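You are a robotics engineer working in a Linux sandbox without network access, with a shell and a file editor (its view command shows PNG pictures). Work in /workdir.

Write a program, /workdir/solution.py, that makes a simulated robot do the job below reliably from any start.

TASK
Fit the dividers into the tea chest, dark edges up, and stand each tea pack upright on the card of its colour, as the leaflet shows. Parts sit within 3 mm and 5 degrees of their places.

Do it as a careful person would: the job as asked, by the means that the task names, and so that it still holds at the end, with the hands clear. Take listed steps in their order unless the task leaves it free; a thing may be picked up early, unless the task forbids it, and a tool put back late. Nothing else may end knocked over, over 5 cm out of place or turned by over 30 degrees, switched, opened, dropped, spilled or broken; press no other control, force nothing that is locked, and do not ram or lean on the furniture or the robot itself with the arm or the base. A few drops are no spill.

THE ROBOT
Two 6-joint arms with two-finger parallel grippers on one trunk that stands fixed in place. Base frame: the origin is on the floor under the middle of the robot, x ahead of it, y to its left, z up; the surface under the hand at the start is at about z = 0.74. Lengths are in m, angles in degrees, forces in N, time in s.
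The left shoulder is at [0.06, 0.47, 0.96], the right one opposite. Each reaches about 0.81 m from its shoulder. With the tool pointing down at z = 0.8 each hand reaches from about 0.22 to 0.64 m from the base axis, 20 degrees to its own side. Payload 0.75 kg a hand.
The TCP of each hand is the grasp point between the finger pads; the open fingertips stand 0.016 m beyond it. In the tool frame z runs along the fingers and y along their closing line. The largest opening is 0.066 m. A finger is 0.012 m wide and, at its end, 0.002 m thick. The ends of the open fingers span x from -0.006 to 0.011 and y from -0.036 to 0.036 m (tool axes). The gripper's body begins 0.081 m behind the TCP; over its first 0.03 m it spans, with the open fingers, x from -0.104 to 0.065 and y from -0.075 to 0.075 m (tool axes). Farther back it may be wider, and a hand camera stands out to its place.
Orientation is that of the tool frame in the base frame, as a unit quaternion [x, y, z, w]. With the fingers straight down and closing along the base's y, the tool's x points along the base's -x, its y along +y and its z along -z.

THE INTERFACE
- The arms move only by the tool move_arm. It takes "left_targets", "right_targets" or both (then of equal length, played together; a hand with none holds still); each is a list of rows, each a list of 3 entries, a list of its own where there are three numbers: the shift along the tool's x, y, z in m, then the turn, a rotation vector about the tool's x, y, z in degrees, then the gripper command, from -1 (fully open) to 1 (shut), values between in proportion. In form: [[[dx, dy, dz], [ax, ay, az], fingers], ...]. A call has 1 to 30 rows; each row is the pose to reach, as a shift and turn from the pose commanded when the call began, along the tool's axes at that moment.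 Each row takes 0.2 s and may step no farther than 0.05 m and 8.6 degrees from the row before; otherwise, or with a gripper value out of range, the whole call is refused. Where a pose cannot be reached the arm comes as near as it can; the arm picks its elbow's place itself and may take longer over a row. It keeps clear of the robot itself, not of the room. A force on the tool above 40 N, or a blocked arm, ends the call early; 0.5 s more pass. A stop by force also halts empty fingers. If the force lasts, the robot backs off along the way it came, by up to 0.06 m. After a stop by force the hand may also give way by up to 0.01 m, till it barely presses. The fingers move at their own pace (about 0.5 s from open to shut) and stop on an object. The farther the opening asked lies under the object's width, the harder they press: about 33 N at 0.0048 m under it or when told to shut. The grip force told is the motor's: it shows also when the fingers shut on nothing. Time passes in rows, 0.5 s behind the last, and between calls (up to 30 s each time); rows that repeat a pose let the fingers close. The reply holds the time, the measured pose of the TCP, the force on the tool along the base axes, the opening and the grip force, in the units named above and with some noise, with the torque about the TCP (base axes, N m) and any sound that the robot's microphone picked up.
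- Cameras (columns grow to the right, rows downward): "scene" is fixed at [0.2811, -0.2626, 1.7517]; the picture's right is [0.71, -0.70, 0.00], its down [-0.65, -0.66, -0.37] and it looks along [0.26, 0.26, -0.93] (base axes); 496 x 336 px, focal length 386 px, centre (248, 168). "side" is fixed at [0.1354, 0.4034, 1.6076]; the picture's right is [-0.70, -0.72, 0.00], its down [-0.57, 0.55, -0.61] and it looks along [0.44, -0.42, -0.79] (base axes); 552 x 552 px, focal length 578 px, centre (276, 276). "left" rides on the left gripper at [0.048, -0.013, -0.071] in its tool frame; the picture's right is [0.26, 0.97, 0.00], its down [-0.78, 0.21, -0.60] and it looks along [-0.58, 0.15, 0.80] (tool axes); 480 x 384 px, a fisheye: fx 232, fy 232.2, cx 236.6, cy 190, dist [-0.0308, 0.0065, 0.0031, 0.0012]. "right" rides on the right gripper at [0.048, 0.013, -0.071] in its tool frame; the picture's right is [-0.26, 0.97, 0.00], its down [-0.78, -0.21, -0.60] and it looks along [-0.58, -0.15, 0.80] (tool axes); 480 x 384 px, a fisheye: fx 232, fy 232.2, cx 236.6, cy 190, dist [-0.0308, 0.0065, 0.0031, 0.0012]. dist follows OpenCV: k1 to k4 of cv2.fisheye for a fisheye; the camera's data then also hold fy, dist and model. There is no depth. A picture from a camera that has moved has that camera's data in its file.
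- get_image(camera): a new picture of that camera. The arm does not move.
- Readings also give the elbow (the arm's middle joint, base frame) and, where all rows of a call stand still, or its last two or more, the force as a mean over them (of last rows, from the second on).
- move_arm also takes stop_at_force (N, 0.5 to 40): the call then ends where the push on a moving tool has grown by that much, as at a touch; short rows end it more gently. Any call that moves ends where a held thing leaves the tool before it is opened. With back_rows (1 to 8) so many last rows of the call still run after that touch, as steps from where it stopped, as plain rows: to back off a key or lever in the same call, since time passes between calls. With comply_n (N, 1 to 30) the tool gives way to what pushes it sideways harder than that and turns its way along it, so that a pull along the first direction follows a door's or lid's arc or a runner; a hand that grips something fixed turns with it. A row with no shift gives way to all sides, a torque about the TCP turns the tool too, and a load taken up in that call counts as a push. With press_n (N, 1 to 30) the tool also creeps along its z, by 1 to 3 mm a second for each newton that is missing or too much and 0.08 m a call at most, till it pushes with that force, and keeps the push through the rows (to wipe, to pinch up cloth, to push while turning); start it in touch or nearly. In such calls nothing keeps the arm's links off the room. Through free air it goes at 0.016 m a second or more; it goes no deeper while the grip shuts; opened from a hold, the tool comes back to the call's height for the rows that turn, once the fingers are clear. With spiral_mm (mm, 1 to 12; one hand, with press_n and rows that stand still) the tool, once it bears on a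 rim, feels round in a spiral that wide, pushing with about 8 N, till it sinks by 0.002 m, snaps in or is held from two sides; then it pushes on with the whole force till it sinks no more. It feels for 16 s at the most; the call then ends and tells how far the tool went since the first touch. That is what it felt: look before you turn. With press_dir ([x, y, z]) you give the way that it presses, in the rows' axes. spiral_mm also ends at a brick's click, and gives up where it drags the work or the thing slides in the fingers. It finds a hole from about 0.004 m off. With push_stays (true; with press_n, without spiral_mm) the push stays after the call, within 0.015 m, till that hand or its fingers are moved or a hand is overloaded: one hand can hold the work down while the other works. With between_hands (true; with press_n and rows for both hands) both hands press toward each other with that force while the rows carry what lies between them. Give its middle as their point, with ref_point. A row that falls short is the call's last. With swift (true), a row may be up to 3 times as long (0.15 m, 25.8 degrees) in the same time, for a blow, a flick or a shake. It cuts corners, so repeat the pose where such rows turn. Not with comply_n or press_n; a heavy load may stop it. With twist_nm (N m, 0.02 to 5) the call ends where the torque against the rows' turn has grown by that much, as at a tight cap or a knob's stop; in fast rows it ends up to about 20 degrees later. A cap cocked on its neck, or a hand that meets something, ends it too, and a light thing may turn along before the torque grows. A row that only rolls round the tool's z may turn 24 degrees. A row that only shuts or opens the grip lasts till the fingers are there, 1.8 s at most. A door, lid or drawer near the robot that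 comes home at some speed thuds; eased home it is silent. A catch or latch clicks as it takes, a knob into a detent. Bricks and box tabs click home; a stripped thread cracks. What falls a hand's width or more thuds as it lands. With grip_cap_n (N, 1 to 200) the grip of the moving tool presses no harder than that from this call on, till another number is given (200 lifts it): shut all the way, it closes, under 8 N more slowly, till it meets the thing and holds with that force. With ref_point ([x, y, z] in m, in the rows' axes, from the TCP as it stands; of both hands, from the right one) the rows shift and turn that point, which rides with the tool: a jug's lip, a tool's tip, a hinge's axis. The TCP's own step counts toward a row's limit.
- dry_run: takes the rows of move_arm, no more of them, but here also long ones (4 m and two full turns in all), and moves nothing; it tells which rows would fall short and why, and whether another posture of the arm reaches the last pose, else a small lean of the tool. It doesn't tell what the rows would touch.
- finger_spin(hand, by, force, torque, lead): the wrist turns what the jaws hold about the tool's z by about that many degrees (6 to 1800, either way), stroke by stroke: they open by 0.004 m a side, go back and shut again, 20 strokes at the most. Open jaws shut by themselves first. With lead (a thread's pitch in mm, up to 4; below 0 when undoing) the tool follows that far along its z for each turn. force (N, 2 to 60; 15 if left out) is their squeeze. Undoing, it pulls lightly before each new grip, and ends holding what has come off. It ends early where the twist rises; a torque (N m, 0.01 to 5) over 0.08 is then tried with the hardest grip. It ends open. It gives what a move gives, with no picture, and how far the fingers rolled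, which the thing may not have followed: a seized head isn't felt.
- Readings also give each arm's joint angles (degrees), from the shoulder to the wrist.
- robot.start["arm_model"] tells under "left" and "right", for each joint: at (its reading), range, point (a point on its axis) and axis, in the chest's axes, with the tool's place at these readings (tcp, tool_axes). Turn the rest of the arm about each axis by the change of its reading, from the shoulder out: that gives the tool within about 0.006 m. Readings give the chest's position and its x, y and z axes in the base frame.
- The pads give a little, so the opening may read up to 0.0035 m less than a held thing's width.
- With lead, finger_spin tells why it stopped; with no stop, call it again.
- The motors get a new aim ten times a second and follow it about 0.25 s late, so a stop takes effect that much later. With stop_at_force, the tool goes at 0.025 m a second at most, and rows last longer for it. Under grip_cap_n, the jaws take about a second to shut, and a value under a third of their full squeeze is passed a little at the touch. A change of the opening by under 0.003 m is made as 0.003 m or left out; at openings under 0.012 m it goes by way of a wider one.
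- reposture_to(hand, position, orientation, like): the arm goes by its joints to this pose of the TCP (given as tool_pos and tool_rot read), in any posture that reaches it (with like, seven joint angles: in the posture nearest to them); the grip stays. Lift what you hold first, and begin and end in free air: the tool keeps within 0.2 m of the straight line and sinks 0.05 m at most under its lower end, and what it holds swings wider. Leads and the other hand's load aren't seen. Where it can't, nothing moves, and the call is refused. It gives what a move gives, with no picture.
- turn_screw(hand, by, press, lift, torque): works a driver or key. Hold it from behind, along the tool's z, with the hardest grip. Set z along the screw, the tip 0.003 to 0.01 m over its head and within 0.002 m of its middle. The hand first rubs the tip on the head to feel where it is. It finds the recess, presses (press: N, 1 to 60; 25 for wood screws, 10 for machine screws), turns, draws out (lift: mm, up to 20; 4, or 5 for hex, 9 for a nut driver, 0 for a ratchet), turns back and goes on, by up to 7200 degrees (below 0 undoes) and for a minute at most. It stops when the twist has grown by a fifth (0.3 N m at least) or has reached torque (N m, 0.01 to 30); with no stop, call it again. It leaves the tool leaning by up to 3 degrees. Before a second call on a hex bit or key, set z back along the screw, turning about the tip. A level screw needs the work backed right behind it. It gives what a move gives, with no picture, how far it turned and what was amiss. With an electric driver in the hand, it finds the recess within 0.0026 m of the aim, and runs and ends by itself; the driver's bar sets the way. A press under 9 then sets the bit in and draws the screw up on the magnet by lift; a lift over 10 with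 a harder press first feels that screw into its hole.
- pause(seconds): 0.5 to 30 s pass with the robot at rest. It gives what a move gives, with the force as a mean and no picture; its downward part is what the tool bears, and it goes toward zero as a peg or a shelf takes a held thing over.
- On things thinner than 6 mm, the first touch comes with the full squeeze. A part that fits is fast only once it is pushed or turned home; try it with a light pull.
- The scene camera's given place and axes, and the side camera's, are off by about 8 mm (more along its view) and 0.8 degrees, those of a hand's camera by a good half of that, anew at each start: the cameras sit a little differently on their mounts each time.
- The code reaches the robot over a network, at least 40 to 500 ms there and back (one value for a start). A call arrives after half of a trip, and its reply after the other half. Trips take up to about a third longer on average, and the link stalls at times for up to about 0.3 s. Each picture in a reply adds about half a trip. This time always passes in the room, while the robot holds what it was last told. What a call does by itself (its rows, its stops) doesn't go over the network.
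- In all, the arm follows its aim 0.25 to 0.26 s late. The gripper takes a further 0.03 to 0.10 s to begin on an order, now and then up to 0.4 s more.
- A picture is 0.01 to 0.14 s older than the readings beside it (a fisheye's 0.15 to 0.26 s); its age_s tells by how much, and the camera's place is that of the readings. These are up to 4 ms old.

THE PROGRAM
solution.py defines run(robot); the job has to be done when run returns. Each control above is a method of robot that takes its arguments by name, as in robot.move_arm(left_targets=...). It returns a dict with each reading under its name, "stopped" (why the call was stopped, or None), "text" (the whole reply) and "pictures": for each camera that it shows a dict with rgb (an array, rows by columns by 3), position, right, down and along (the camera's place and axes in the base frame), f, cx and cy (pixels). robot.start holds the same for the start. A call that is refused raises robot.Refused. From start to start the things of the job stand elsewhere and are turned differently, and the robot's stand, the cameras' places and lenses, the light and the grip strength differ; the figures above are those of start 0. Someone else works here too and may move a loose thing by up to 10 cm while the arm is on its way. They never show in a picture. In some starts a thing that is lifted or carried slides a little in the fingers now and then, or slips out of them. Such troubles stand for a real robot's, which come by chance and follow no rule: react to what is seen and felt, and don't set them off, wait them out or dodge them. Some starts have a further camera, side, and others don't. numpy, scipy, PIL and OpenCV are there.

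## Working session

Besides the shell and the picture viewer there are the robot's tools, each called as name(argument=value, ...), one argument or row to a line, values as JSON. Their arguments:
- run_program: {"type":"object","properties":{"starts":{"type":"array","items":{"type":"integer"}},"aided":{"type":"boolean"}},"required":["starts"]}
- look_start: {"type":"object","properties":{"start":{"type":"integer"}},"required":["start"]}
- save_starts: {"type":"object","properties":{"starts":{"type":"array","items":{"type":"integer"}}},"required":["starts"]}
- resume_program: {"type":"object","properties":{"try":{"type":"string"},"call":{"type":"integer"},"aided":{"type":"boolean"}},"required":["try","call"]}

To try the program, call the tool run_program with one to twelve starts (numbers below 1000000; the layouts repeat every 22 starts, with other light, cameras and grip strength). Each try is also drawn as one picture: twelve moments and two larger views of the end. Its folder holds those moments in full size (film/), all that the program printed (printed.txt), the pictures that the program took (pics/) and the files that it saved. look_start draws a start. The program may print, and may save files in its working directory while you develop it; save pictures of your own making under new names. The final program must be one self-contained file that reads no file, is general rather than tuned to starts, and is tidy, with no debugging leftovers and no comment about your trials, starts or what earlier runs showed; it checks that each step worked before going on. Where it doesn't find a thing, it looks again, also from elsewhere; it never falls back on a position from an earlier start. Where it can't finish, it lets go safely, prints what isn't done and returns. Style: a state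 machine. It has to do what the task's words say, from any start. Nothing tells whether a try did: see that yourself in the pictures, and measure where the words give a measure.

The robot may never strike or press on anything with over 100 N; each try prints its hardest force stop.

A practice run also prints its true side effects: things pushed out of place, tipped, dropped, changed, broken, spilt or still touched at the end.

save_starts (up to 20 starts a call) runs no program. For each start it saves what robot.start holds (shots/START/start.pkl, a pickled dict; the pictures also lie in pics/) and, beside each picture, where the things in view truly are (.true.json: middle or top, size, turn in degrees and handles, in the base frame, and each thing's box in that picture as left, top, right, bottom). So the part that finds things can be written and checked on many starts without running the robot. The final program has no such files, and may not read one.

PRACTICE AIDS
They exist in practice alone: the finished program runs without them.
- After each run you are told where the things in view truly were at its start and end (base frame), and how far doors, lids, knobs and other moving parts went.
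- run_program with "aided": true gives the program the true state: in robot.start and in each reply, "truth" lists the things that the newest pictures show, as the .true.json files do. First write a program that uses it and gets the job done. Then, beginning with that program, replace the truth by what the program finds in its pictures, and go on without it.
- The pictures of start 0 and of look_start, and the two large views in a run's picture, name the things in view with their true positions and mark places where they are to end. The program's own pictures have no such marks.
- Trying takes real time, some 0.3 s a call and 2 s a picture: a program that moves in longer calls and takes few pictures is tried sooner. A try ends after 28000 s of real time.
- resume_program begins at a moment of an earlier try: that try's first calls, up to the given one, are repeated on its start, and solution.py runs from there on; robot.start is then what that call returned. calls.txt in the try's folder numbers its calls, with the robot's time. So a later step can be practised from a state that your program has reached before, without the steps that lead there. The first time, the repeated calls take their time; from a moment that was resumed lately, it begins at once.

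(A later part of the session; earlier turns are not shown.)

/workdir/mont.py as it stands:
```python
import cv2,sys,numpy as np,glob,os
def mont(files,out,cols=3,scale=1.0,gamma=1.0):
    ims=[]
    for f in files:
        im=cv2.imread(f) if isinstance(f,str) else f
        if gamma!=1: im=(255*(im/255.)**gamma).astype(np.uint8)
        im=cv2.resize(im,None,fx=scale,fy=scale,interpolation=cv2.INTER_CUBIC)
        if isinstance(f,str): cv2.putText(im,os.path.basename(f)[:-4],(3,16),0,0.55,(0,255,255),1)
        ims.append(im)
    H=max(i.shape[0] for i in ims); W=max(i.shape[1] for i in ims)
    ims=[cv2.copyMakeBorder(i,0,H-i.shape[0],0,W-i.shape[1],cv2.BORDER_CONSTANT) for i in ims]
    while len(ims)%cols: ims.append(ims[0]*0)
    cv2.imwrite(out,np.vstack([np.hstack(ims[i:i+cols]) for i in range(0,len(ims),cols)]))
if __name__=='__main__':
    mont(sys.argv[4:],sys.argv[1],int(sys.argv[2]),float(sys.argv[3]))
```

```bash
cd /workdir && cat src/10_geometry.py src/30_parts.py
```

```text
"""Fit the dividers into the tea chest and stand each tea pack on the card of its colour.

A fixed camera finds the things roughly; the hand cameras then fit their outlines closely. The chest is
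drawn into reach, the left hand fits the dividers, the right hand the packs, and the chest is pushed back.
The state machine that does this is Job, at the end of the file.

Poses are 4 x 4 matrices in m. The sizes of things, the finger openings and small distances are in mm.
"""

from collections import Counter
from contextlib import suppress
from copy import deepcopy
from itertools import product

import cv2
import numpy as np
from scipy.ndimage import grey_dilation
from scipy.optimize import least_squares, linear_sum_assignment
from scipy.spatial.transform import Rotation

MM = 0.001


# ---------------------------------------------------------------- geometry

def pose(rotation=np.eye(3), position=(0, 0, 0)):
    frame = np.eye(4)
    frame[:3, :3], frame[:3, 3] = rotation, position
    return frame


def shift(x=0.0, y=0.0, z=0.0):
    return pose(position=(x, y, z))


def offset(x=0.0, y=0.0, z=0.0):
    """A shift given in mm."""
    return shift(x * MM, y * MM, z * MM)


def turn(axis, degrees):
    return pose(Rotation.from_euler(axis, degrees, degrees=True).as_matrix())


def inverse(frame):
    return pose(frame[:3, :3].T, -frame[:3, :3].T @ frame[:3, 3])


def carry(frame, points):
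    return np.asarray(points, float) @ frame[:3, :3].T + frame[:3, 3]


def from_vector(vector):
    """A frame from a shift (m) and a rotation vector (rad)."""
    return pose(Rotation.from_rotvec(vector[3:]).as_matrix(), vector[:3])


def to_vector(frame):
    return np.r_[frame[:3, 3], Rotation.from_matrix(frame[:3, :3]).as_rotvec()]


def orthonormal(columns):
    left, _, right = np.linalg.svd(np.array(columns, float).T)
    return left @ right


def unit(vectors):
    return vectors / (np.linalg.norm(vectors, axis=-1, keepdims=True) + 1e-12)


def heading(frame):
    return np.degrees(np.arctan2(frame[1, 0], frame[0, 0]))


def wrapped(degrees, period=360.0):
    return (degrees + period / 2) % period - period / 2


def gap(first, second):
    """Distance (m) and angle (degrees) between two frames."""
    vector = to_vector(inverse(first) @ second)
    return np.linalg.norm(vector[:3]), np.degrees(np.linalg.norm(vector[3:]))


def blend(first, second, share):
    return first @ from_vector(share * to_vector(inverse(first) @ second))


def doubt(millimetres, degrees, frame=np.eye(4)):
    """Covariance of a pose that is unsure by so much along and about the axes of frame."""
    sigma = np.r_[np.broadcast_to(millimetres, 3) * MM, np.radians(np.broadcast_to(degrees, 3))]
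    rotation = frame[:3, :3]
    lever = np.cross(frame[:3, 3], rotation.T).T
    adjoint = np.block([[rotation, lever], [np.zeros((3, 3)), rotation]])
    return adjoint @ np.diag(sigma ** 2) @ adjoint.T


# ---------------------------------------------------------------- the parts (mm)

CHEST_X, CHEST_Y, CHEST_TOP = 86.0, 104.0, 59.2
WALL, LINING, LINING_TOP, FLOOR, FEET = 8.0, 3.8, 57.2, 11.0, 5.0
SLOT, PITCH, ROW = 9.4, 48.0, 39.0
CARD_X, CARD_Y = 28.2, 16.2
LONG, SHORT, THICKNESS, DIVIDER_TOP, NOTCH = 191.0, 155.0, 8.0, 46.0, 9.0
PACK = np.array([64.5, 34.5, 82.0])
HOLDER_X, HOLDER_Y, HOLDER_FLOOR, HOLDER_TOP, RAIL = 109.7, 59.8, 6.0, 17.8, 11.6
HOLDER_SLOTS = (-90.0, -30.0, 30.0, 90.0)
TRAY_X, TRAY_Y, TRAY_FLOOR, TRAY_TOP = 167.5, 135.0, 4.0, 12.0
COMPARTMENTS = [(x, k * PITCH) for x in (ROW, -ROW) for k in (1.5, 0.5, -0.5, -1.5)]
COLOURS = [*HUES, "white", "black"]

FINGER_PARTS = (
    [(8.3, 0, 16), (-1.5, 0, 15), (8.3, 1.5, 16), (17, 4, -27), (17, 20.5, -27), (-17, 4, -27), (-17, 20.5, -27)],
    [(17, 4, -27), (-17, 4, -27), (19, 36, -30), (-18, 36, -30), (23, 42, -42), (-23, 42, -42),
     (25, 34, -62), (-30, 34, -62), (25, 6, -62), (-30, 6, -62)])


def hand_points(opening):
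    """Points on the outside of the fingers and of the gripper's body, in the tool frame."""
    finger = [(x, y, 16 - up) for up in range(0, 43, 6)
              for x in (8.3 + 0.2 * up, 3.5, -1.2 - 0.37 * up) for y in (0, 1.4 + 0.44 * up)] + FINGER_PARTS[1]
    finger = np.add(finger, (0, opening / 2, 0))
    body = list(product(np.linspace(-104, 65, 7), np.linspace(-75, 75, 7), (-81, -120, -160, -200)))
    return np.vstack([finger, finger * (1, -1, 1), body, *product((35, 65), (-30, 0, 30), [-64])]) * MM


def finger_shape(opening):
    shape = Shape()
    for sign in (-1, 1):
        def corner(x, y, z):
            return x, sign * (opening / 2 + y), z
        shape.line(corner(7.0, -0.05, 14.8), corner(-0.7, -0.1, 14.7), (0, sign, -1), "finger", 1.5)
        shape.line(corner(-1.19, -0.1, 14.72), corner(-22.68, 5.96, -44.0), (0.2, sign, 0), "finger", 3.0)
        shape.line(corner(8.27, 1.34, 16.0), corner(16.67, 19.89, -26.0), (-1, 0, 0), "finger", 3.0)
    return shape


def fixtures_shape():
    """The bench and the robot's own body, in the base frame."""
    shape = Shape()
    shape.box((0, -1000, 0), (1000, 1000, TABLE / MM))
    shape.box((-180, -1000, 0), (180, 1000, 835))
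    return shape


def chest_shape(eye=None):
    shape = Shape()
    shape.box((-CHEST_X, -CHEST_Y, FEET), (CHEST_X, CHEST_Y, FLOOR))
    for angle in (0, 90, 180, 270):
        deep, wide, slots = (CHEST_Y, CHEST_X, [0]) if angle % 180 else (CHEST_X, CHEST_Y, [-PITCH, 0, PITCH])
        side, face = Shape(), deep - WALL - LINING
        side.box((deep - WALL, -wide, FEET), (deep, wide, CHEST_TOP))
        contour = FEET if eye is not None and carry(turn("z", -angle), eye)[0] > deep * MM else CHEST_TOP
        side.line((deep, WALL - wide, contour), (deep, wide - WALL, contour), (-1, 0, 0), "dark")
        ends = [WALL + LINING - wide, *(y + s * SLOT / 2 for y in slots for s in (-1, 1)), wide - WALL - LINING]
        for start, end in zip(ends[::2], ends[1::2]):
            side.box((face, start, 0), (deep - WALL, end, LINING_TOP))
            side.rectangle(face, deep - WALL, start, end, LINING_TOP, "light", "xX")
        for y in slots:
            for sign in (-1, 1):
                edge = y + sign * SLOT / 2
                side.line((face, edge, FLOOR), (face, edge, LINING_TOP), (0, sign, 0), "light", 6.0)
                side.line((face, edge, LINING_TOP), (deep - WALL, edge, LINING_TOP), (0, sign, 0), "light")
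        shape.add(side, turn("z", angle))
    for x, y in COMPARTMENTS:
        shape.rectangle(x - CARD_X, x + CARD_X, y - CARD_Y, y + CARD_Y, FLOOR + 0.3, "card", spacing=6.0)
    return shape


def divider_shape(length, eye=None):
    """A divider standing dark edge up: the long one notched on top, a short one underneath."""
    shape, half, side = Shape(), length / 2, THICKNESS / 2
    notches = (-PITCH, 0, PITCH) if length == LONG else (0,)
    ends = [-half, *(x + s * NOTCH / 2 for x in notches for s in (-1, 1)), half]
    heights = (0, DIVIDER_TOP / 2) if length == LONG else (DIVIDER_TOP / 2, DIVIDER_TOP)
    far = eye is not None and np.hypot(eye[1], eye[2] - DIVIDER_TOP * MM) > 75 * MM
    shape.box((-half, -side, heights[0]), (half, side, heights[1]))
    for start, end in zip(ends[::2], ends[1::2]):
        shape.box((start, -side, 0), (end, side, DIVIDER_TOP))
        strip = start + 1, end - 1, 1 - side, side - 1, DIVIDER_TOP + 0.2
        shape.rectangle(*strip, "far strip" if far else "strip", "yY", 2.5)
        shape.rectangle(*strip, "far strip" if far else "strip end", "xX", 0.4)
    if eye is not None:
        near = np.copysign(side, eye[1])
        if abs(eye[1]) > (side + 4) * MM:
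            shape.line((-half, near, 0), (half, near, 0), (0, 0, 1), "wood")
            for sign in (-1, 1):
                y = -near if sign * eye[0] > half * MM else near
                shape.line((sign * half, y, 0), (sign * half, y, DIVIDER_TOP), (-sign, -np.sign(y), 0), "wood")
        if abs(eye[1]) > eye[2]:
            shape.line((-half, near, DIVIDER_TOP), (half, near, DIVIDER_TOP), (0, 0, -1), "wood")
            for x, sign in product(notches, (-1, 1)):
                start, end = ((x + sign * NOTCH / 2, near, DIVIDER_TOP - z) for z in heights)
                shape.line(start, end, (sign, 0, 0), "light", 1.5)
    return shape


def holder_shape(eye=None):
    shape = Shape()
    shape.box((-HOLDER_X, -HOLDER_Y, 0), (HOLDER_X, HOLDER_Y, HOLDER_FLOOR))
    shape.rectangle(-HOLDER_X, HOLDER_X, RAIL - HOLDER_Y, HOLDER_Y - RAIL, HOLDER_FLOOR, "light", "xX", 3.0)
    ends = [-HOLDER_X, *(x + s * RAIL / 2 for x in HOLDER_SLOTS for s in (-1, 1)), HOLDER_X]
    for sign in (-1, 1):
        for start, end in zip(ends[::2], ends[1::2]):
            inner, outer = sign * (HOLDER_Y - RAIL), sign * HOLDER_Y
            shape.box((start, inner, 0), (end, outer, HOLDER_TOP))
            shape.rectangle(start, end, inner, outer, HOLDER_TOP, "light", spacing=3.0)
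    return shape


def tray_shape(eye=None):
    shape = Shape()
    shape.box((-TRAY_X, -TRAY_Y, 0), (TRAY_X, TRAY_Y, TRAY_FLOOR))
    for sign in (-1, 1):
        shape.box((sign * TRAY_X, -TRAY_Y, 0), (sign * (TRAY_X - 4), TRAY_Y, TRAY_TOP - 1))
        shape.box((-TRAY_X, sign * TRAY_Y, 0), (TRAY_X, sign * (TRAY_Y - 4), TRAY_TOP - 1))
    shape.rectangle(-TRAY_X, TRAY_X, 25 - TRAY_Y, TRAY_Y - 25, TRAY_TOP - 1, "tray", "xX")
    shape.rectangle(25 - TRAY_X, TRAY_X - 25, -TRAY_Y, TRAY_Y, TRAY_TOP - 1, "tray", "yY")
    return shape


def pack_shape(colour, eye=None):
    shape = Shape()
    shape.box(PACK * (-0.5, -0.5, 0), PACK * (0.5, 0.5, 1), eye, colour, colour + " crease", 2.5)
    return shape


def patch(half_x, half_y, z, band=None, at=(0, 0)):
    """Points that fill a level rectangle, or only a band along its border."""
    points = grid((-half_x, half_x, -half_y, half_y), z, 2.0).reshape(-1, 3)
    if band:
        points = points[(abs(points[:, 0]) > half_x - band) | (abs(points[:, 1]) > half_y - band)]
    return (points + (*at, 0)) * MM


def chest_layers():
    return [("brown", 0.8, patch(CHEST_X, CHEST_Y, CHEST_TOP, 12)),
            ("brown", -0.8, patch(CHEST_X + 14, CHEST_Y + 14, CHEST_TOP, 12)),
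            ("wood", 1.0, patch(CHEST_X - WALL, CHEST_Y - WALL, LINING_TOP - 12, 8)),
            ("cool", 1.0, patch(CHEST_X - 16, CHEST_Y - 16, FLOOR)),
            ("table", -0.5, patch(CHEST_X, CHEST_Y, FLOOR))]


def holder_layers():
    return [("wood", 0.5, patch(HOLDER_X, HOLDER_Y, HOLDER_TOP)),
            ("wood", 0.5, patch(HOLDER_X, HOLDER_Y, HOLDER_TOP, 12)),
            ("wood", -0.8, patch(HOLDER_X + 24, HOLDER_Y + 24, HOLDER_TOP, 20))]


def tray_layers():
    return [("table", -1.0, patch(TRAY_X, TRAY_Y, TRAY_TOP, 24)),
            ("brown", 0.5, patch(TRAY_X, TRAY_Y, TRAY_TOP, 24)),
            ("table", 0.5, patch(TRAY_X + 20, TRAY_Y + 20, TRAY_TOP, 18))]


def box_layers(colour, size):
    half_x, half_y, height = size * (0.5, 0.5, 1)
    body = 0.0 if colour == "white" else 0.3
    return [(colour, 1 - body, patch(half_x, half_y, height, 8)),
            (colour, body, patch(half_x, half_y, 0.3 * height)),
            (colour, -0.8, patch(half_x + 10, half_y + 10, height, 8))]
```

```bash
cd /workdir && cat src/40_arm.py; cat devtail.py; cat trace.py; cat trall.sh
```

```text
# ---------------------------------------------------------------- the arms

FULL_OPENING = 66.0
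FINGERTIPS = offset(3.5, 0, 16)
FINGER_WAIST = np.array([12.0, 0.0, -2.0]) * MM
DOWN = turn("y", 180)
JOINTS = [0, 1, 3, 4, 5, 6]


class Setback(Exception):
    """A step did not work out; the state machine decides how to go on."""


def leaning(degrees):
    """The tool with its fingertips at the origin, pointing down, its wrist tipped toward the camera's side (-x)."""
    return turn("y", -degrees) @ DOWN @ inverse(FINGERTIPS)


class Linkage:
    """Forward and inverse kinematics of one arm."""

    TIGHTEST_ELBOW, STRAIGHTEST_WRIST = 155.0, 11.0

    def __init__(self, start, side):
        model, base = start["arm_model"][side], np.array(start["chest position"])
        self.zero = np.array(model["at"])[JOINTS]
        self.limits = np.array(model["range"], float)[JOINTS]
        self.limits[2, 1], self.limits[4, 0] = self.TIGHTEST_ELBOW, self.STRAIGHTEST_WRIST
        self.points = np.array(model["point"])[JOINTS] + base
        self.axes = unit(np.array(model["axis"])[JOINTS])
        self.tool = pose(orthonormal(model["tool_axes"]), model["tcp"] + base)
        self.shoulder, self.wrist = self.points[1], carry(inverse(self.tool), self.points[4])
        self.span = np.linalg.norm(self.points[[1, 4]] - self.points[2], axis=1).sum()

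    def forward(self, angles):
        frame, points, axes = np.eye(4), [], []
        rotations = Rotation.from_rotvec(self.axes * (angles - self.zero)[:, None], degrees=True).as_matrix()
        for point, axis, rotation in zip(self.points, self.axes, rotations):
            points.append(carry(frame, point))
            axes.append(frame[:3, :3] @ axis)
            frame = frame @ pose(rotation, point - rotation @ point)
        frame = frame @ self.tool
        return frame, np.radians(np.hstack([np.cross(axes, frame[:3, 3] - points), axes])).T

    def solve(self, target, angles):
        for _ in range(25):
            frame, jacobian = self.forward(angles)
            error = np.r_[target[:3, 3] - frame[:3, 3], to_vector(target @ inverse(frame))[3:]]
            if abs(error).max() < 1e-6:
                break
            step = np.linalg.solve(jacobian.T @ jacobian + 1e-9 * np.eye(6), jacobian.T @ error)
            angles = angles + step * min(1.0, 25.0 / abs(step).max())
        return angles

    def slack(self, target):
        """The degrees that the joints have to spare at a pose; below zero it is out of reach."""
        spare = 250 * (0.99 - np.linalg.norm(carry(target, self.wrist) - self.shoulder) / self.span)
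        if spare < 0:
            return spare - 20
        angles = self.solve(target, self.zero)
        return min(spare, *(angles - self.limits[:, 0]), *(self.limits[:, 1] - angles))


class Arm:
    """One arm with its gripper and camera; frame is the pose of its tool.

    The joints read off by a bias, which is found from pictures. Each joint also trails its command
    by a lag that depends on the way it last turned; the lags are learnt from the readings.
    """

    BIAS = 1.2, 0.4, 0.5, 2.5, 2.5, 2.5
    LEAST_TURN = np.array([0.03, 0.05, 0.08, 0.1, 0.12, 0.15])
    LEARNING = [0.45, 0.45, 0.45, 0.15, 0.15, 0.3], [0, 0.3, 0.3, 0.1, 0.1, 0]

    def __init__(self, robot, side):
        self.robot, self.side = robot, side
        self.sign = 1 if side == "left" else -1
        self.linkage = Linkage(robot.start, side)
        self.bias = np.zeros(6)
        self.lag = np.array([[0.2, 1.7, 0.9, 0.07, 0.03, 0.2], [-0.25, 0.25, 0.15, -0.07, -0.03, -0.2]])
        self.note(robot.start)
        self.command, self.opening = self.frame, FULL_OPENING
        self.told_mount = inverse(self.frame) @ View.told_place(robot.start["pictures"][side])
        self.mount, self.balance = self.told_mount, None

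    def read(self, reading, angles):
        self.angles = self.linkage.solve(reading, angles) + self.bias
        self.frame = self.linkage.forward(self.angles)[0]

    def note(self, reply):
        rotation = Rotation.from_quat(reply[f"{self.side}_tool_rot"]).as_matrix()
        self.read(pose(rotation, reply[f"{self.side}_tool_pos"]), np.array(reply[f"{self.side}_joint angles"])[JOINTS])
        self.width = reply[f"{self.side}_width"] / MM
        self.pressing = np.linalg.norm(reply[f"{self.side}_ft_force"]) > 15

    def send(self, commands, **options):
        fingers = float(np.clip(1 - 2 * self.opening / FULL_OPENING, -1, 1))
        for first in range(0, len(commands), 30):
            batch = commands[first:first + 30]
            steps = [to_vector(inverse(self.command) @ command) for command in batch]
            rows = [[step[:3].tolist(), np.degrees(step[3:]).tolist(), fingers] for step in steps]
            reply = self.robot.move_arm(**{f"{self.side}_targets": rows}, **options)
            self.note(reply)
            self.command = batch[-1]
            if reply["stopped"] or "out of reach" in reply["text"]:
                self.command = self.linkage.forward(self.angles - self.bias)[0]
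                if not reply["stopped"]:
                    self.swing(self.linkage.forward(self.angles - self.bias - self.lag.mean(0))[0])
                raise Setback(f"the {self.side} arm stopped: {reply['stopped'] or 'out of reach'}")

    def move(self, *targets, pace=30.0, free=True):
        """Go through the targets in straight lines, at pace mm a row; free means that nothing is touched."""
        commands, start, angles, way = [self.command], self.frame, self.angles, np.zeros(6)
        for target in targets:
            if target is not self.frame and self.linkage.slack(target) < 0:
                raise Setback(f"the {self.side} arm does not reach {target[:3, 3].round(2)}")
            distance, angle = gap(start, target)
            count = int(max(distance / MM / pace, angle / min(7.0, pace / 3))) + 1
            for share in np.arange(1, count + 1) / count:
                following = self.linkage.solve(blend(start, target, share), angles)
                way = np.sign(following - angles) * (abs(following - angles) * count > self.LEAST_TURN)
                angles = following
                lag = self.lag.mean(0) + way * (self.lag[1] - self.lag[0]) / 2
                last, command = commands[-1], self.linkage.forward(angles - self.bias - lag)[0]
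                parts = int(max(np.divide(gap(last, command), (0.048, 8.3)))) + 1
                commands += [blend(last, command, part / parts) for part in range(1, parts + 1)]
            start = target
        self.send(commands[1:] + commands[-1:])
        if free and not self.pressing:
            error = np.clip(self.angles - angles, -1, 1) * abs(way)
            self.lag += error * np.where(way * np.array([[-1], [1]]) > 0, *self.LEARNING)

    def miss(self, target, point=(0, 0, 0)):
        """How far (mm) a point of the tool frame is from where the target has it; height counts less."""
        return np.linalg.norm((carry(self.frame, point) - carry(target, point)) * (1, 1, 0.5)) / MM

    def settle(self, target, tolerance=1.0, point=(0, 0, 0), pace=10.0, tries=4):
        for _ in range(tries):
            if self.miss(target, point) > tolerance:
                self.move(target, pace=pace)
            if self.pressing:
                return self.relax()

    def rise(self, millimetres, pace=15.0):
        self.move(offset(z=millimetres) @ self.frame, pace=pace)

    def relax(self):
        """Stop pushing."""
        self.move(self.frame, free=False)

    def grip(self, opening, force=None):
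        self.opening = opening
        self.send([self.command] * 2, **({"grip_cap_n": force} if force else {}))

    def swing(self, target):
        """Go to the target by the joints, which also makes the commanded pose known."""
        like = np.zeros(7)
        like[JOINTS] = self.linkage.solve(target, self.angles)
        self.note(self.robot.reposture_to(hand=self.side, position=target[:3, 3].tolist(), like=like.tolist(),
                                          orientation=Rotation.from_matrix(target[:3, :3]).as_quat().tolist()))
        self.command = target

    def picture(self):
        return self.robot.get_image(camera=self.side)["pictures"][self.side]

    def look(self):
        picture = self.picture()
        self.read(View.told_place(picture) @ inverse(self.told_mount), self.angles)
        view = View(picture, self.frame @ self.mount, self.balance)
        self.balance = view.balance
        for sign in (-1, 1):
            for part in FINGER_PARTS:
                view.cover(np.add(part, (0, self.width / 2, 0)) * (MM, sign * MM, MM), self.frame)
        return view

    def find_mount(self):
        """Find how the camera sits on the hand from the outline of the fingers."""
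        frame, covariance, quality = np.eye(4), doubt((4, 4, 8), 0.45, self.told_mount), []
        for opening in (FULL_OPENING, 35.0):
            self.grip(opening)
            view = View(self.picture(), self.told_mount, np.ones(3))
            fit = Fit(view, lambda eye: finger_shape(self.width), frame, covariance)
            frame, covariance = fit.frame, fit.covariance
            quality.append(fit.quality)
        if min(quality) < 0.6:
            raise Setback(f"the {self.side} fingers are not to be seen")
        self.mount = inverse(frame) @ self.told_mount

    def correct(self, bias):
        self.bias, self.angles = self.bias + bias, self.angles + bias
        self.frame = self.linkage.forward(self.angles)[0]


def find_biases(arms, sightings):
    """Correct the arms by sightings (arm, angles, pose in the tool frame) of one thing; returns the thing's pose."""
    def thing(values):
        return shift(*values[12:14], TABLE) @ turn("z", values[14])

    def errors(values):
        biases = dict(zip(arms, values[:12].reshape(2, 6)))
        misses = [to_vector(seen @ inverse(thing(values)) @ arm.linkage.forward(angles + biases[arm])[0])
                  for arm, angles, seen in sightings]
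        return np.r_[np.ravel(misses / np.repeat([0.7 * MM, np.radians(0.15)], 3)), values[:12] / np.tile(Arm.BIAS, 2)]

    result = least_squares(errors, np.r_[np.zeros(12), np.mean(BENCH[:2]), 0, 0])
    if abs(result.fun).max() > 10:
        raise Setback("the views of the chest do not agree")
    for arm, bias in zip(arms, result.x[:12].reshape(2, 6)):
        arm.correct(bias)
    return thing(result.x)


# ---- development recorder
import pickle as _pickle, traceback as _tb
class _Rec:
    def __init__(s,r):
        s.r=r; s.start=r.start; s.Refused=r.Refused; s.log=[('start',{},s.slim(r.start))]
    def slim(s,rep):
        rep=dict(rep); rep['pictures']={k:{**d,'rgb':cv2.imencode('.png',d['rgb'])[1]} for k,d in rep.get('pictures',{}).items()}; return rep
    def __getattr__(s,name):
        def call(**kw):
            try: rep=getattr(s.r,name)(**kw)
            except s.r.Refused as e:
                s.log.append((name,kw,str(e))); raise
            s.log.append((name,kw,s.slim(rep))); return rep
        return call
_run=run
def run(robot):
    global REC
    REC=_Rec(robot)
    try: _run(REC)
    finally: _pickle.dump(REC.log,open('log.pkl','wb'))
"""trace.py RUN: replay a try, write runs/RUN/trace.txt and annotated pictures to /tmp/tr/RUN/NNNN.jpg"""
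import sys,os,replay,lib,traceback
from lib import np,cv2,fmt
def trace(run,hook=None):
    ns,rob=replay.load(run); out=open(f'/workdir/runs/{run}/trace.txt','w') if os.access(f'/workdir/runs/{run}',os.W_OK) else open(f'/tmp/{run}.txt','w'); d=f'/tmp/tr/{run}'; os.makedirs(d,exist_ok=True)
    def P(*a): print(f'{rob.i:4d}',*a,file=out)
    ns['print']=lambda *a:P('PRINT',*a); inv=ns['inverse']; st={'fit':None}
    def wrap(cls,name,before=None,after=None):
        if cls is None: f=ns[name]
        elif name in ns[cls].__dict__: f=getattr(ns[cls],name)
        else: return
        def g(*a,**k):
            if before: before(*a,**k)
            r=f(*a,**k)
            if after: after(r,*a,**k)
            return r
        g.__name__=name
        if cls is None: ns[name]=g
        else: setattr(ns[cls],name,g)
    def afit(f,w,view,thing,frame,cov,*a,**k):
        if not st.get('quiet'): P(f'      fit {thing.name} q={f.quality:.2f} n={f.count} d=',fmt(inv(frame)@f.frame))
        if not hasattr(view,'fits'): view.fits={}; view.i=rob.i
        if thing not in view.fits or f.quality>=view.fits[thing].quality: view.fits[thing]=f
        im=lib.canvas(view,2,mask=False)
        for g in view.fits.values(): lib.drawfit(im,g)
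        cv2.putText(im,f'{view.i} '+' '.join(f'{t.name[:6]} {g.quality:.2f}' for t,g in view.fits.items()),(5,25),0,0.8,(0,255,255),2)
        cv2.imwrite(f'{d}/{view.i:04d}.jpg',im,[1,92])
    wrap('World','fit',after=afit)
    wrap('World','seek',before=lambda *a:st.update(quiet=1),after=lambda r,w,views,part,*a:P('   SOUGHT',[round(float(v.fits[part].quality),2) for v in views],part.carrier and 'seated',(part.frame[:3,3]*1e3).round(),'up',part.frame[:3,2].round(2)))
    wrap('Arm','look',before=lambda *a:st.update(quiet=0))
    def amove(r,arm,*t,**k):
        e=ns['to_vector'](arm.frame@inv(t[-1])); rep=rob.log[rob.i][2]; F=st['fit']; x=''
        if F and F.part.carrier is arm: x='  at '+(str(F.ends().ravel().round(1)) if hasattr(F,'ends') else fmt(F.place()))
        P(f"   {'move' if k.get('free',True) else 'FEEL'} {arm.side[0]} {(t[-1][:3,3]*1e3).round(0)} err {((arm.frame-t[-1])[:3,3]*1e3).round(1)} {np.degrees(e[3:]).round(1)} w={arm.width:.1f} F={rep[arm.side+'_ft_force']}{x}")
    wrap('Arm','move',after=amove)
    def asend(r,arm,*a,**k):
        t=rob.log[rob.i][2]['text']
        for l in t.split('\n'):
            if not any(l.startswith(p) for p in('time','left_','right_','chest ','truth','left joints','right joints')) and l.strip() and l not in st: st[l]=1; P('TEXT',l[:200])
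    wrap('Arm','send',after=asend)
    wrap('Arm','grip',after=lambda r,arm,*a:P('   grip',a,'w=%.1f'%arm.width))
    wrap(None,'find_biases',after=lambda r,arms,*a:P('   bias',[a.bias for a in arms]))
    wrap('Arm','find_mount',after=lambda r,arm,*a:P('   mount',r,fmt(arm.mount@inv(arm.told_mount))))
    def aheld(r,w,view,part):
        d=ns['to_vector'](inv(st['held'])@part.local)
        if abs(d[:3]).max()>.003 or abs(d[3:]).max()>.04: P('   SLID',part.name,fmt(inv(st['held'])@part.local))
    wrap('World','locate_held',before=lambda w,v,part:st.update(held=part.local),after=aheld)
    wrap('Part','error',after=lambda r,p:P('   CHECK',p.name,'%.1f'%r,fmt(inv(p.seat)@p.local)))
    wrap('Fitting','__init__',after=lambda r,F,*a:st.update(fit=F))
    wrap('Fitting','look',after=lambda r,F,*a,**k:P('   SEEN',F.ends().ravel().round(1) if hasattr(F,'ends') else '',fmt(F.place())))
    for cls in('DividerFitting','PackFitting'):
        for n,f in list(ns[cls].__dict__.items()):
            if callable(f) and n not in('cornered','ends'): wrap(cls,n,before=lambda *a,n=n,**k:P('  >',n))
    for n,f in list(ns['Job'].__dict__.items()):
        if callable(f) and f.__code__.co_argcount==1 and n not in('run','step_done','holding'): wrap('Job',n,before=lambda j,n=n:P('STATE',n,j.part and j.part.name,'t=%.0f'%rob.time))
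    if hook: hook(ns,rob,wrap,P)
    try: replay.play(ns,rob)
    except Exception: P(traceback.format_exc())
    out.close(); return out.name
if __name__=='__main__':
    for r in sys.argv[1:]: print(trace(r))
#!/bin/bash
# trall.sh NNN: trace all tries of a run, two at a time
cd /workdir; ls runs | grep "^$1" | OMP_NUM_THREADS=1 OPENBLAS_NUM_THREADS=1 xargs -P2 -n1 python3 trace.py > /dev/null
```

```bash
cd /workdir && for d in runs/046_start*; do echo "== $d"; cut -c1-160 $d/printed.txt | head -50; done
```

```text
== runs/046_start0
jolt chest [67. 60.] -4
jolt chest [ 1. 50.] -6
jolt divider holder [17. 57.] -11
jolt blue pack [25. 92.] 18
jolt yellow pack [59. 75.] -10
jolt orange pack [-35. -89.] -11
jolt chest [49.  8.] 3
fit_part: the orange pack is not to be seen in the hand
check_part: the orange pack is not where it was
lettering orange pack 0.3540263
grip ((50, 180), 1) 14.74343954940358
stand True [ 0.28 -0.28  0.74] 29.999999999999996 25.834382413985903
fit_part: the right arm stopped: stopped in row 6 (right hand): the held thing left the tool; the commanded pose is now the measured one
seek_part: the orange pack was not found
seek_part: the orange pack was not found
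pick_part: the right arm stopped: stopped in row 6 (right hand): the force on the tool passed its limit at 46 N (the readings are from after the stop); the comm
seek_part: the orange pack was not found
pick_part: the right arm stopped: stopped in row 5 (right hand): the force on the tool passed its limit at 50 N (the readings are from after the stop); the comm
pick_part: the right arm stopped: stopped in row 6 (right hand): the force on the tool passed its limit at 50 N (the readings are from after the stop); the comm
seek_part: the orange pack was not found
Not done: the orange pack is not in its place.
Not done: the purple pack is not in its place.
Not done: the white pack is not in its place.
== runs/046_start1
jolt chest [ 82. -38.] -10
jolt chest [ -4. -50.] 7
jolt divider holder [ 57. -19.] -4
jolt black pack [-54.  78.] 33
jolt green pack [ 42. -85.] -17
pick_part: the green pack is not to be seen
seek_part: the green pack was not found
seek_part: the green pack was not found
seek_part: the green pack was not found
jolt red pack [-30. -90.] -34
jolt chest [ 42. -28.] 2
fit_part: the orange pack is not to be seen in the hand
check_part: the orange pack is not where it was
seek_part: the orange pack was not found
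seek_part: the orange pack was not found
seek_part: the orange pack was not found
lettering orange pack 0.39167038
grip ((20, 0), 1) 23.98982557312434
stand True [ 0.28 -0.32  0.74] 119.99999999999999 24.59693126611667
jolt purple pack [28. 91.] -33
== runs/046_start2
jolt chest [ 73. -53.] 9
jolt divider holder [-59. -13.] 4
jolt chest [32. 38.] 4
jolt blue pack [ 35. -88.] 11
jolt yellow pack [89. 32.] 3
pick_part: the yellow pack is not to be seen
seek_part: the yellow pack was not found
seek_part: the yellow pack was not found
jolt orange pack [ -9. -95.] -16
pick_part: the orange pack is not to be seen
jolt chest [ 2. 50.] -7
check_part: the purple pack is not where it was
jolt white pack [  5. -95.] -28
pick_part: the white pack is not to be seen
== runs/046_start3
jolt chest [ 78. -45.] 2
jolt chest [ -2. -50.] -1
jolt divider holder [-44. -41.] 6
jolt black pack [-81.  49.] 33
jolt green pack [-93. -18.] -8
jolt red pack [ 94. -14.] 30
pick_part: the red pack is not to be seen
jolt chest [49.  7.] 10
fit_part: the orange pack is not to be seen in the hand
fit_part: the orange pack is not to be seen in the hand
fit_part: the orange pack is not to be seen in the hand
fit_part: the orange pack is not to be seen in the hand
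Not done: the orange pack is not in its place.
Not done: the purple pack is not in its place.
Not done: the white pack is not in its place.
== runs/046_start4
jolt chest [-81. -40.] -13
bring_chest: the chest is not to be seen
bring_chest: the chest is not to be seen
bring_chest: the chest is not to be seen
bring_chest: the chest is not to be seen
Not done: the long divider is not in its place.
Not done: the middle divider is not in its place.
Not done: the right divider is not in its place.
Not done: the left divider is not in its place.
Not done: the black pack is not in its place.
Not done: the blue pack is not in its place.
Not done: the green pack is not in its place.
Not done: the yellow pack is not in its place.
Not done: the red pack is not in its place.
Not done: the orange pack is not in its place.
Not done: the purple pack is not in its place.
Not done: the white pack is not in its place.
== runs/046_start5
jolt chest [-90.   3.] -13
bring_chest: the chest is not to be seen
bring_chest: the chest is not to be seen
bring_chest: the chest is not to be seen
bring_chest: the chest is not to be seen
return_chest: the chest is not to be seen
return_chest: the chest is not to be seen
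return_chest: the chest is not to be seen
return_chest: the chest is not to be seen
Not done: the long divider is not in its place.
Not done: the middle divider is not in its place.
Not done: the right divider is not in its place.
Not done: the left divider is not in its place.
Not done: the black pack is not in its place.
Not done: the blue pack is not in its place.
Not done: the green pack is not in its place.
Not done: the yellow pack is not in its place.
Not done: the red pack is not in its place.
Not done: the orange pack is not in its place.
Not done: the purple pack is not in its place.
Not done: the white pack is not in its place.
Not done: the chest is not back where it stood.
```

```bash
cd /workdir && cat replay.py lib.py show.py; time ./trall.sh 046
```

```text
"""Re-run a try's own program on its recorded replies, with hooks."""
import lib, glob, re
from lib import np
class Done(BaseException): pass
class Replay:
    class Refused(Exception): pass
    def __init__(s,run):
        s.log=lib.loadlog(run); s.start=s.log[0][2]; s.i=0; s.truth={}; s.time=0
    def __getattr__(s,name):
        def call(**kw):
            s.i+=1
            if s.i>=len(s.log): raise Done('end')
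            n,k,rep=s.log[s.i]
            if n!=name: raise Done(f'diverged at {s.i}')
            if isinstance(rep,str): raise s.Refused(rep)
            s.time=rep.get('time',s.time)
            return rep
        return call
def load(run):
    f=glob.glob(f'/workdir/runs/{run}/solution.py')[0]; ns={'__name__':'sol'}
    exec(compile(open(f).read().split('# ---- development recorder')[0],f,'exec'),ns); return ns,Replay(run)
def play(ns,rob):
    try: ns['run'](rob)
    except Done as e: print('replay:',e)
# dev: load the sources into one namespace
import glob as _g, pickle, sys, time, json
for _f in sorted(_g.glob('/workdir/src/[1-8]*.py')): exec(compile(open(_f).read(),_f,'exec'))
from mont import mont
np.set_printoptions(suppress=True,linewidth=200,precision=2)
def fmt(T):
    x=to_vector(T); return f"{(x[:3]*1000).round(1)} {np.degrees(x[3:]).round(2)}"
def canvas(view,scale=2,gamma=0.8,mask=True):
    im=(255*(np.clip(view.rgb[:,:,::-1],0,255)/255.)**gamma).astype(np.uint8)
    im=cv2.resize(im,None,fx=scale,fy=scale,interpolation=cv2.INTER_CUBIC)
    if mask:
        cs,_=cv2.findContours(cv2.resize(view.free,None,fx=scale,fy=scale,interpolation=cv2.INTER_NEAREST),cv2.RETR_LIST,cv2.CHAIN_APPROX_NONE); cv2.drawContours(im,cs,-1,(255,128,0),1)
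    return im
def drawfit(im,fit,scale=2):
    if not hasattr(fit,'steps'): return im
    s=fit.steps; o,t=s.nearest(1.2)
    for p,ok in zip(s.spots,t>0.2): cv2.circle(im,tuple(np.round(((p+.5)*scale-.5)*16).astype(int)),int(10*scale),(0,255,0) if ok else (0,0,255),-1,cv2.LINE_AA,4)
    return im
def drawbox(im,view,T,size,scale=2,col=(0,255,0)):
    x,y,z=np.array(size)*(.5,.5,1)*MM; c=np.array([(-x,-y,z),(x,-y,z),(x,y,z),(-x,y,z),(-x,-y,z)])
    P=np.vstack([np.linspace(a,b,10) for a,b in zip(c,c[1:])])
    cv2.polylines(im,[np.round(((view.pixels(P,T)+.5)*scale-.5)*16).astype(np.int32)],False,col,1,cv2.LINE_AA,4); return im
def tpose(t,z): return shift(*t['centre'][:2],z)@turn('z',t['yaw']+90)
def loadlog(run):
    L=pickle.load(open(_g.glob(f'/workdir/runs/{run}/log.pkl')[0],'rb'))
    for n,kw,rep in L:
        if isinstance(rep,dict):
            for d in rep['pictures'].values(): d['rgb']=cv2.imdecode(d['rgb'],1)
    return L
"""show.py RUN cols scale i j k...: montage of annotated (or raw) pictures"""
import sys,os,cv2,pickle
from mont import mont
run=sys.argv[1]; L=None; ims=[]
for a in sys.argv[4:]:
    raw=a.endswith('r'); i=int(a.rstrip('r')); f=f'/tmp/tr/{run}/{i:04d}.jpg'
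    if os.path.exists(f) and not raw: ims.append(cv2.imread(f)); continue
    L=L or pickle.load(open(f'/workdir/runs/{run}/log.pkl','rb'))
    im=cv2.resize(cv2.imdecode(list(L[i][2]['pictures'].values())[0]['rgb'],1)[:,:,::-1],None,fx=2,fy=2,interpolation=cv2.INTER_CUBIC); cv2.putText(im,str(i),(5,25),0,0.8,(0,255,255),2); ims.append(im)
mont(ims,'/workdir/v/m.png',int(sys.argv[2]),float(sys.argv[3]))
real	5m12.592s
user	9m34.688s
sys	0m6.712s
```

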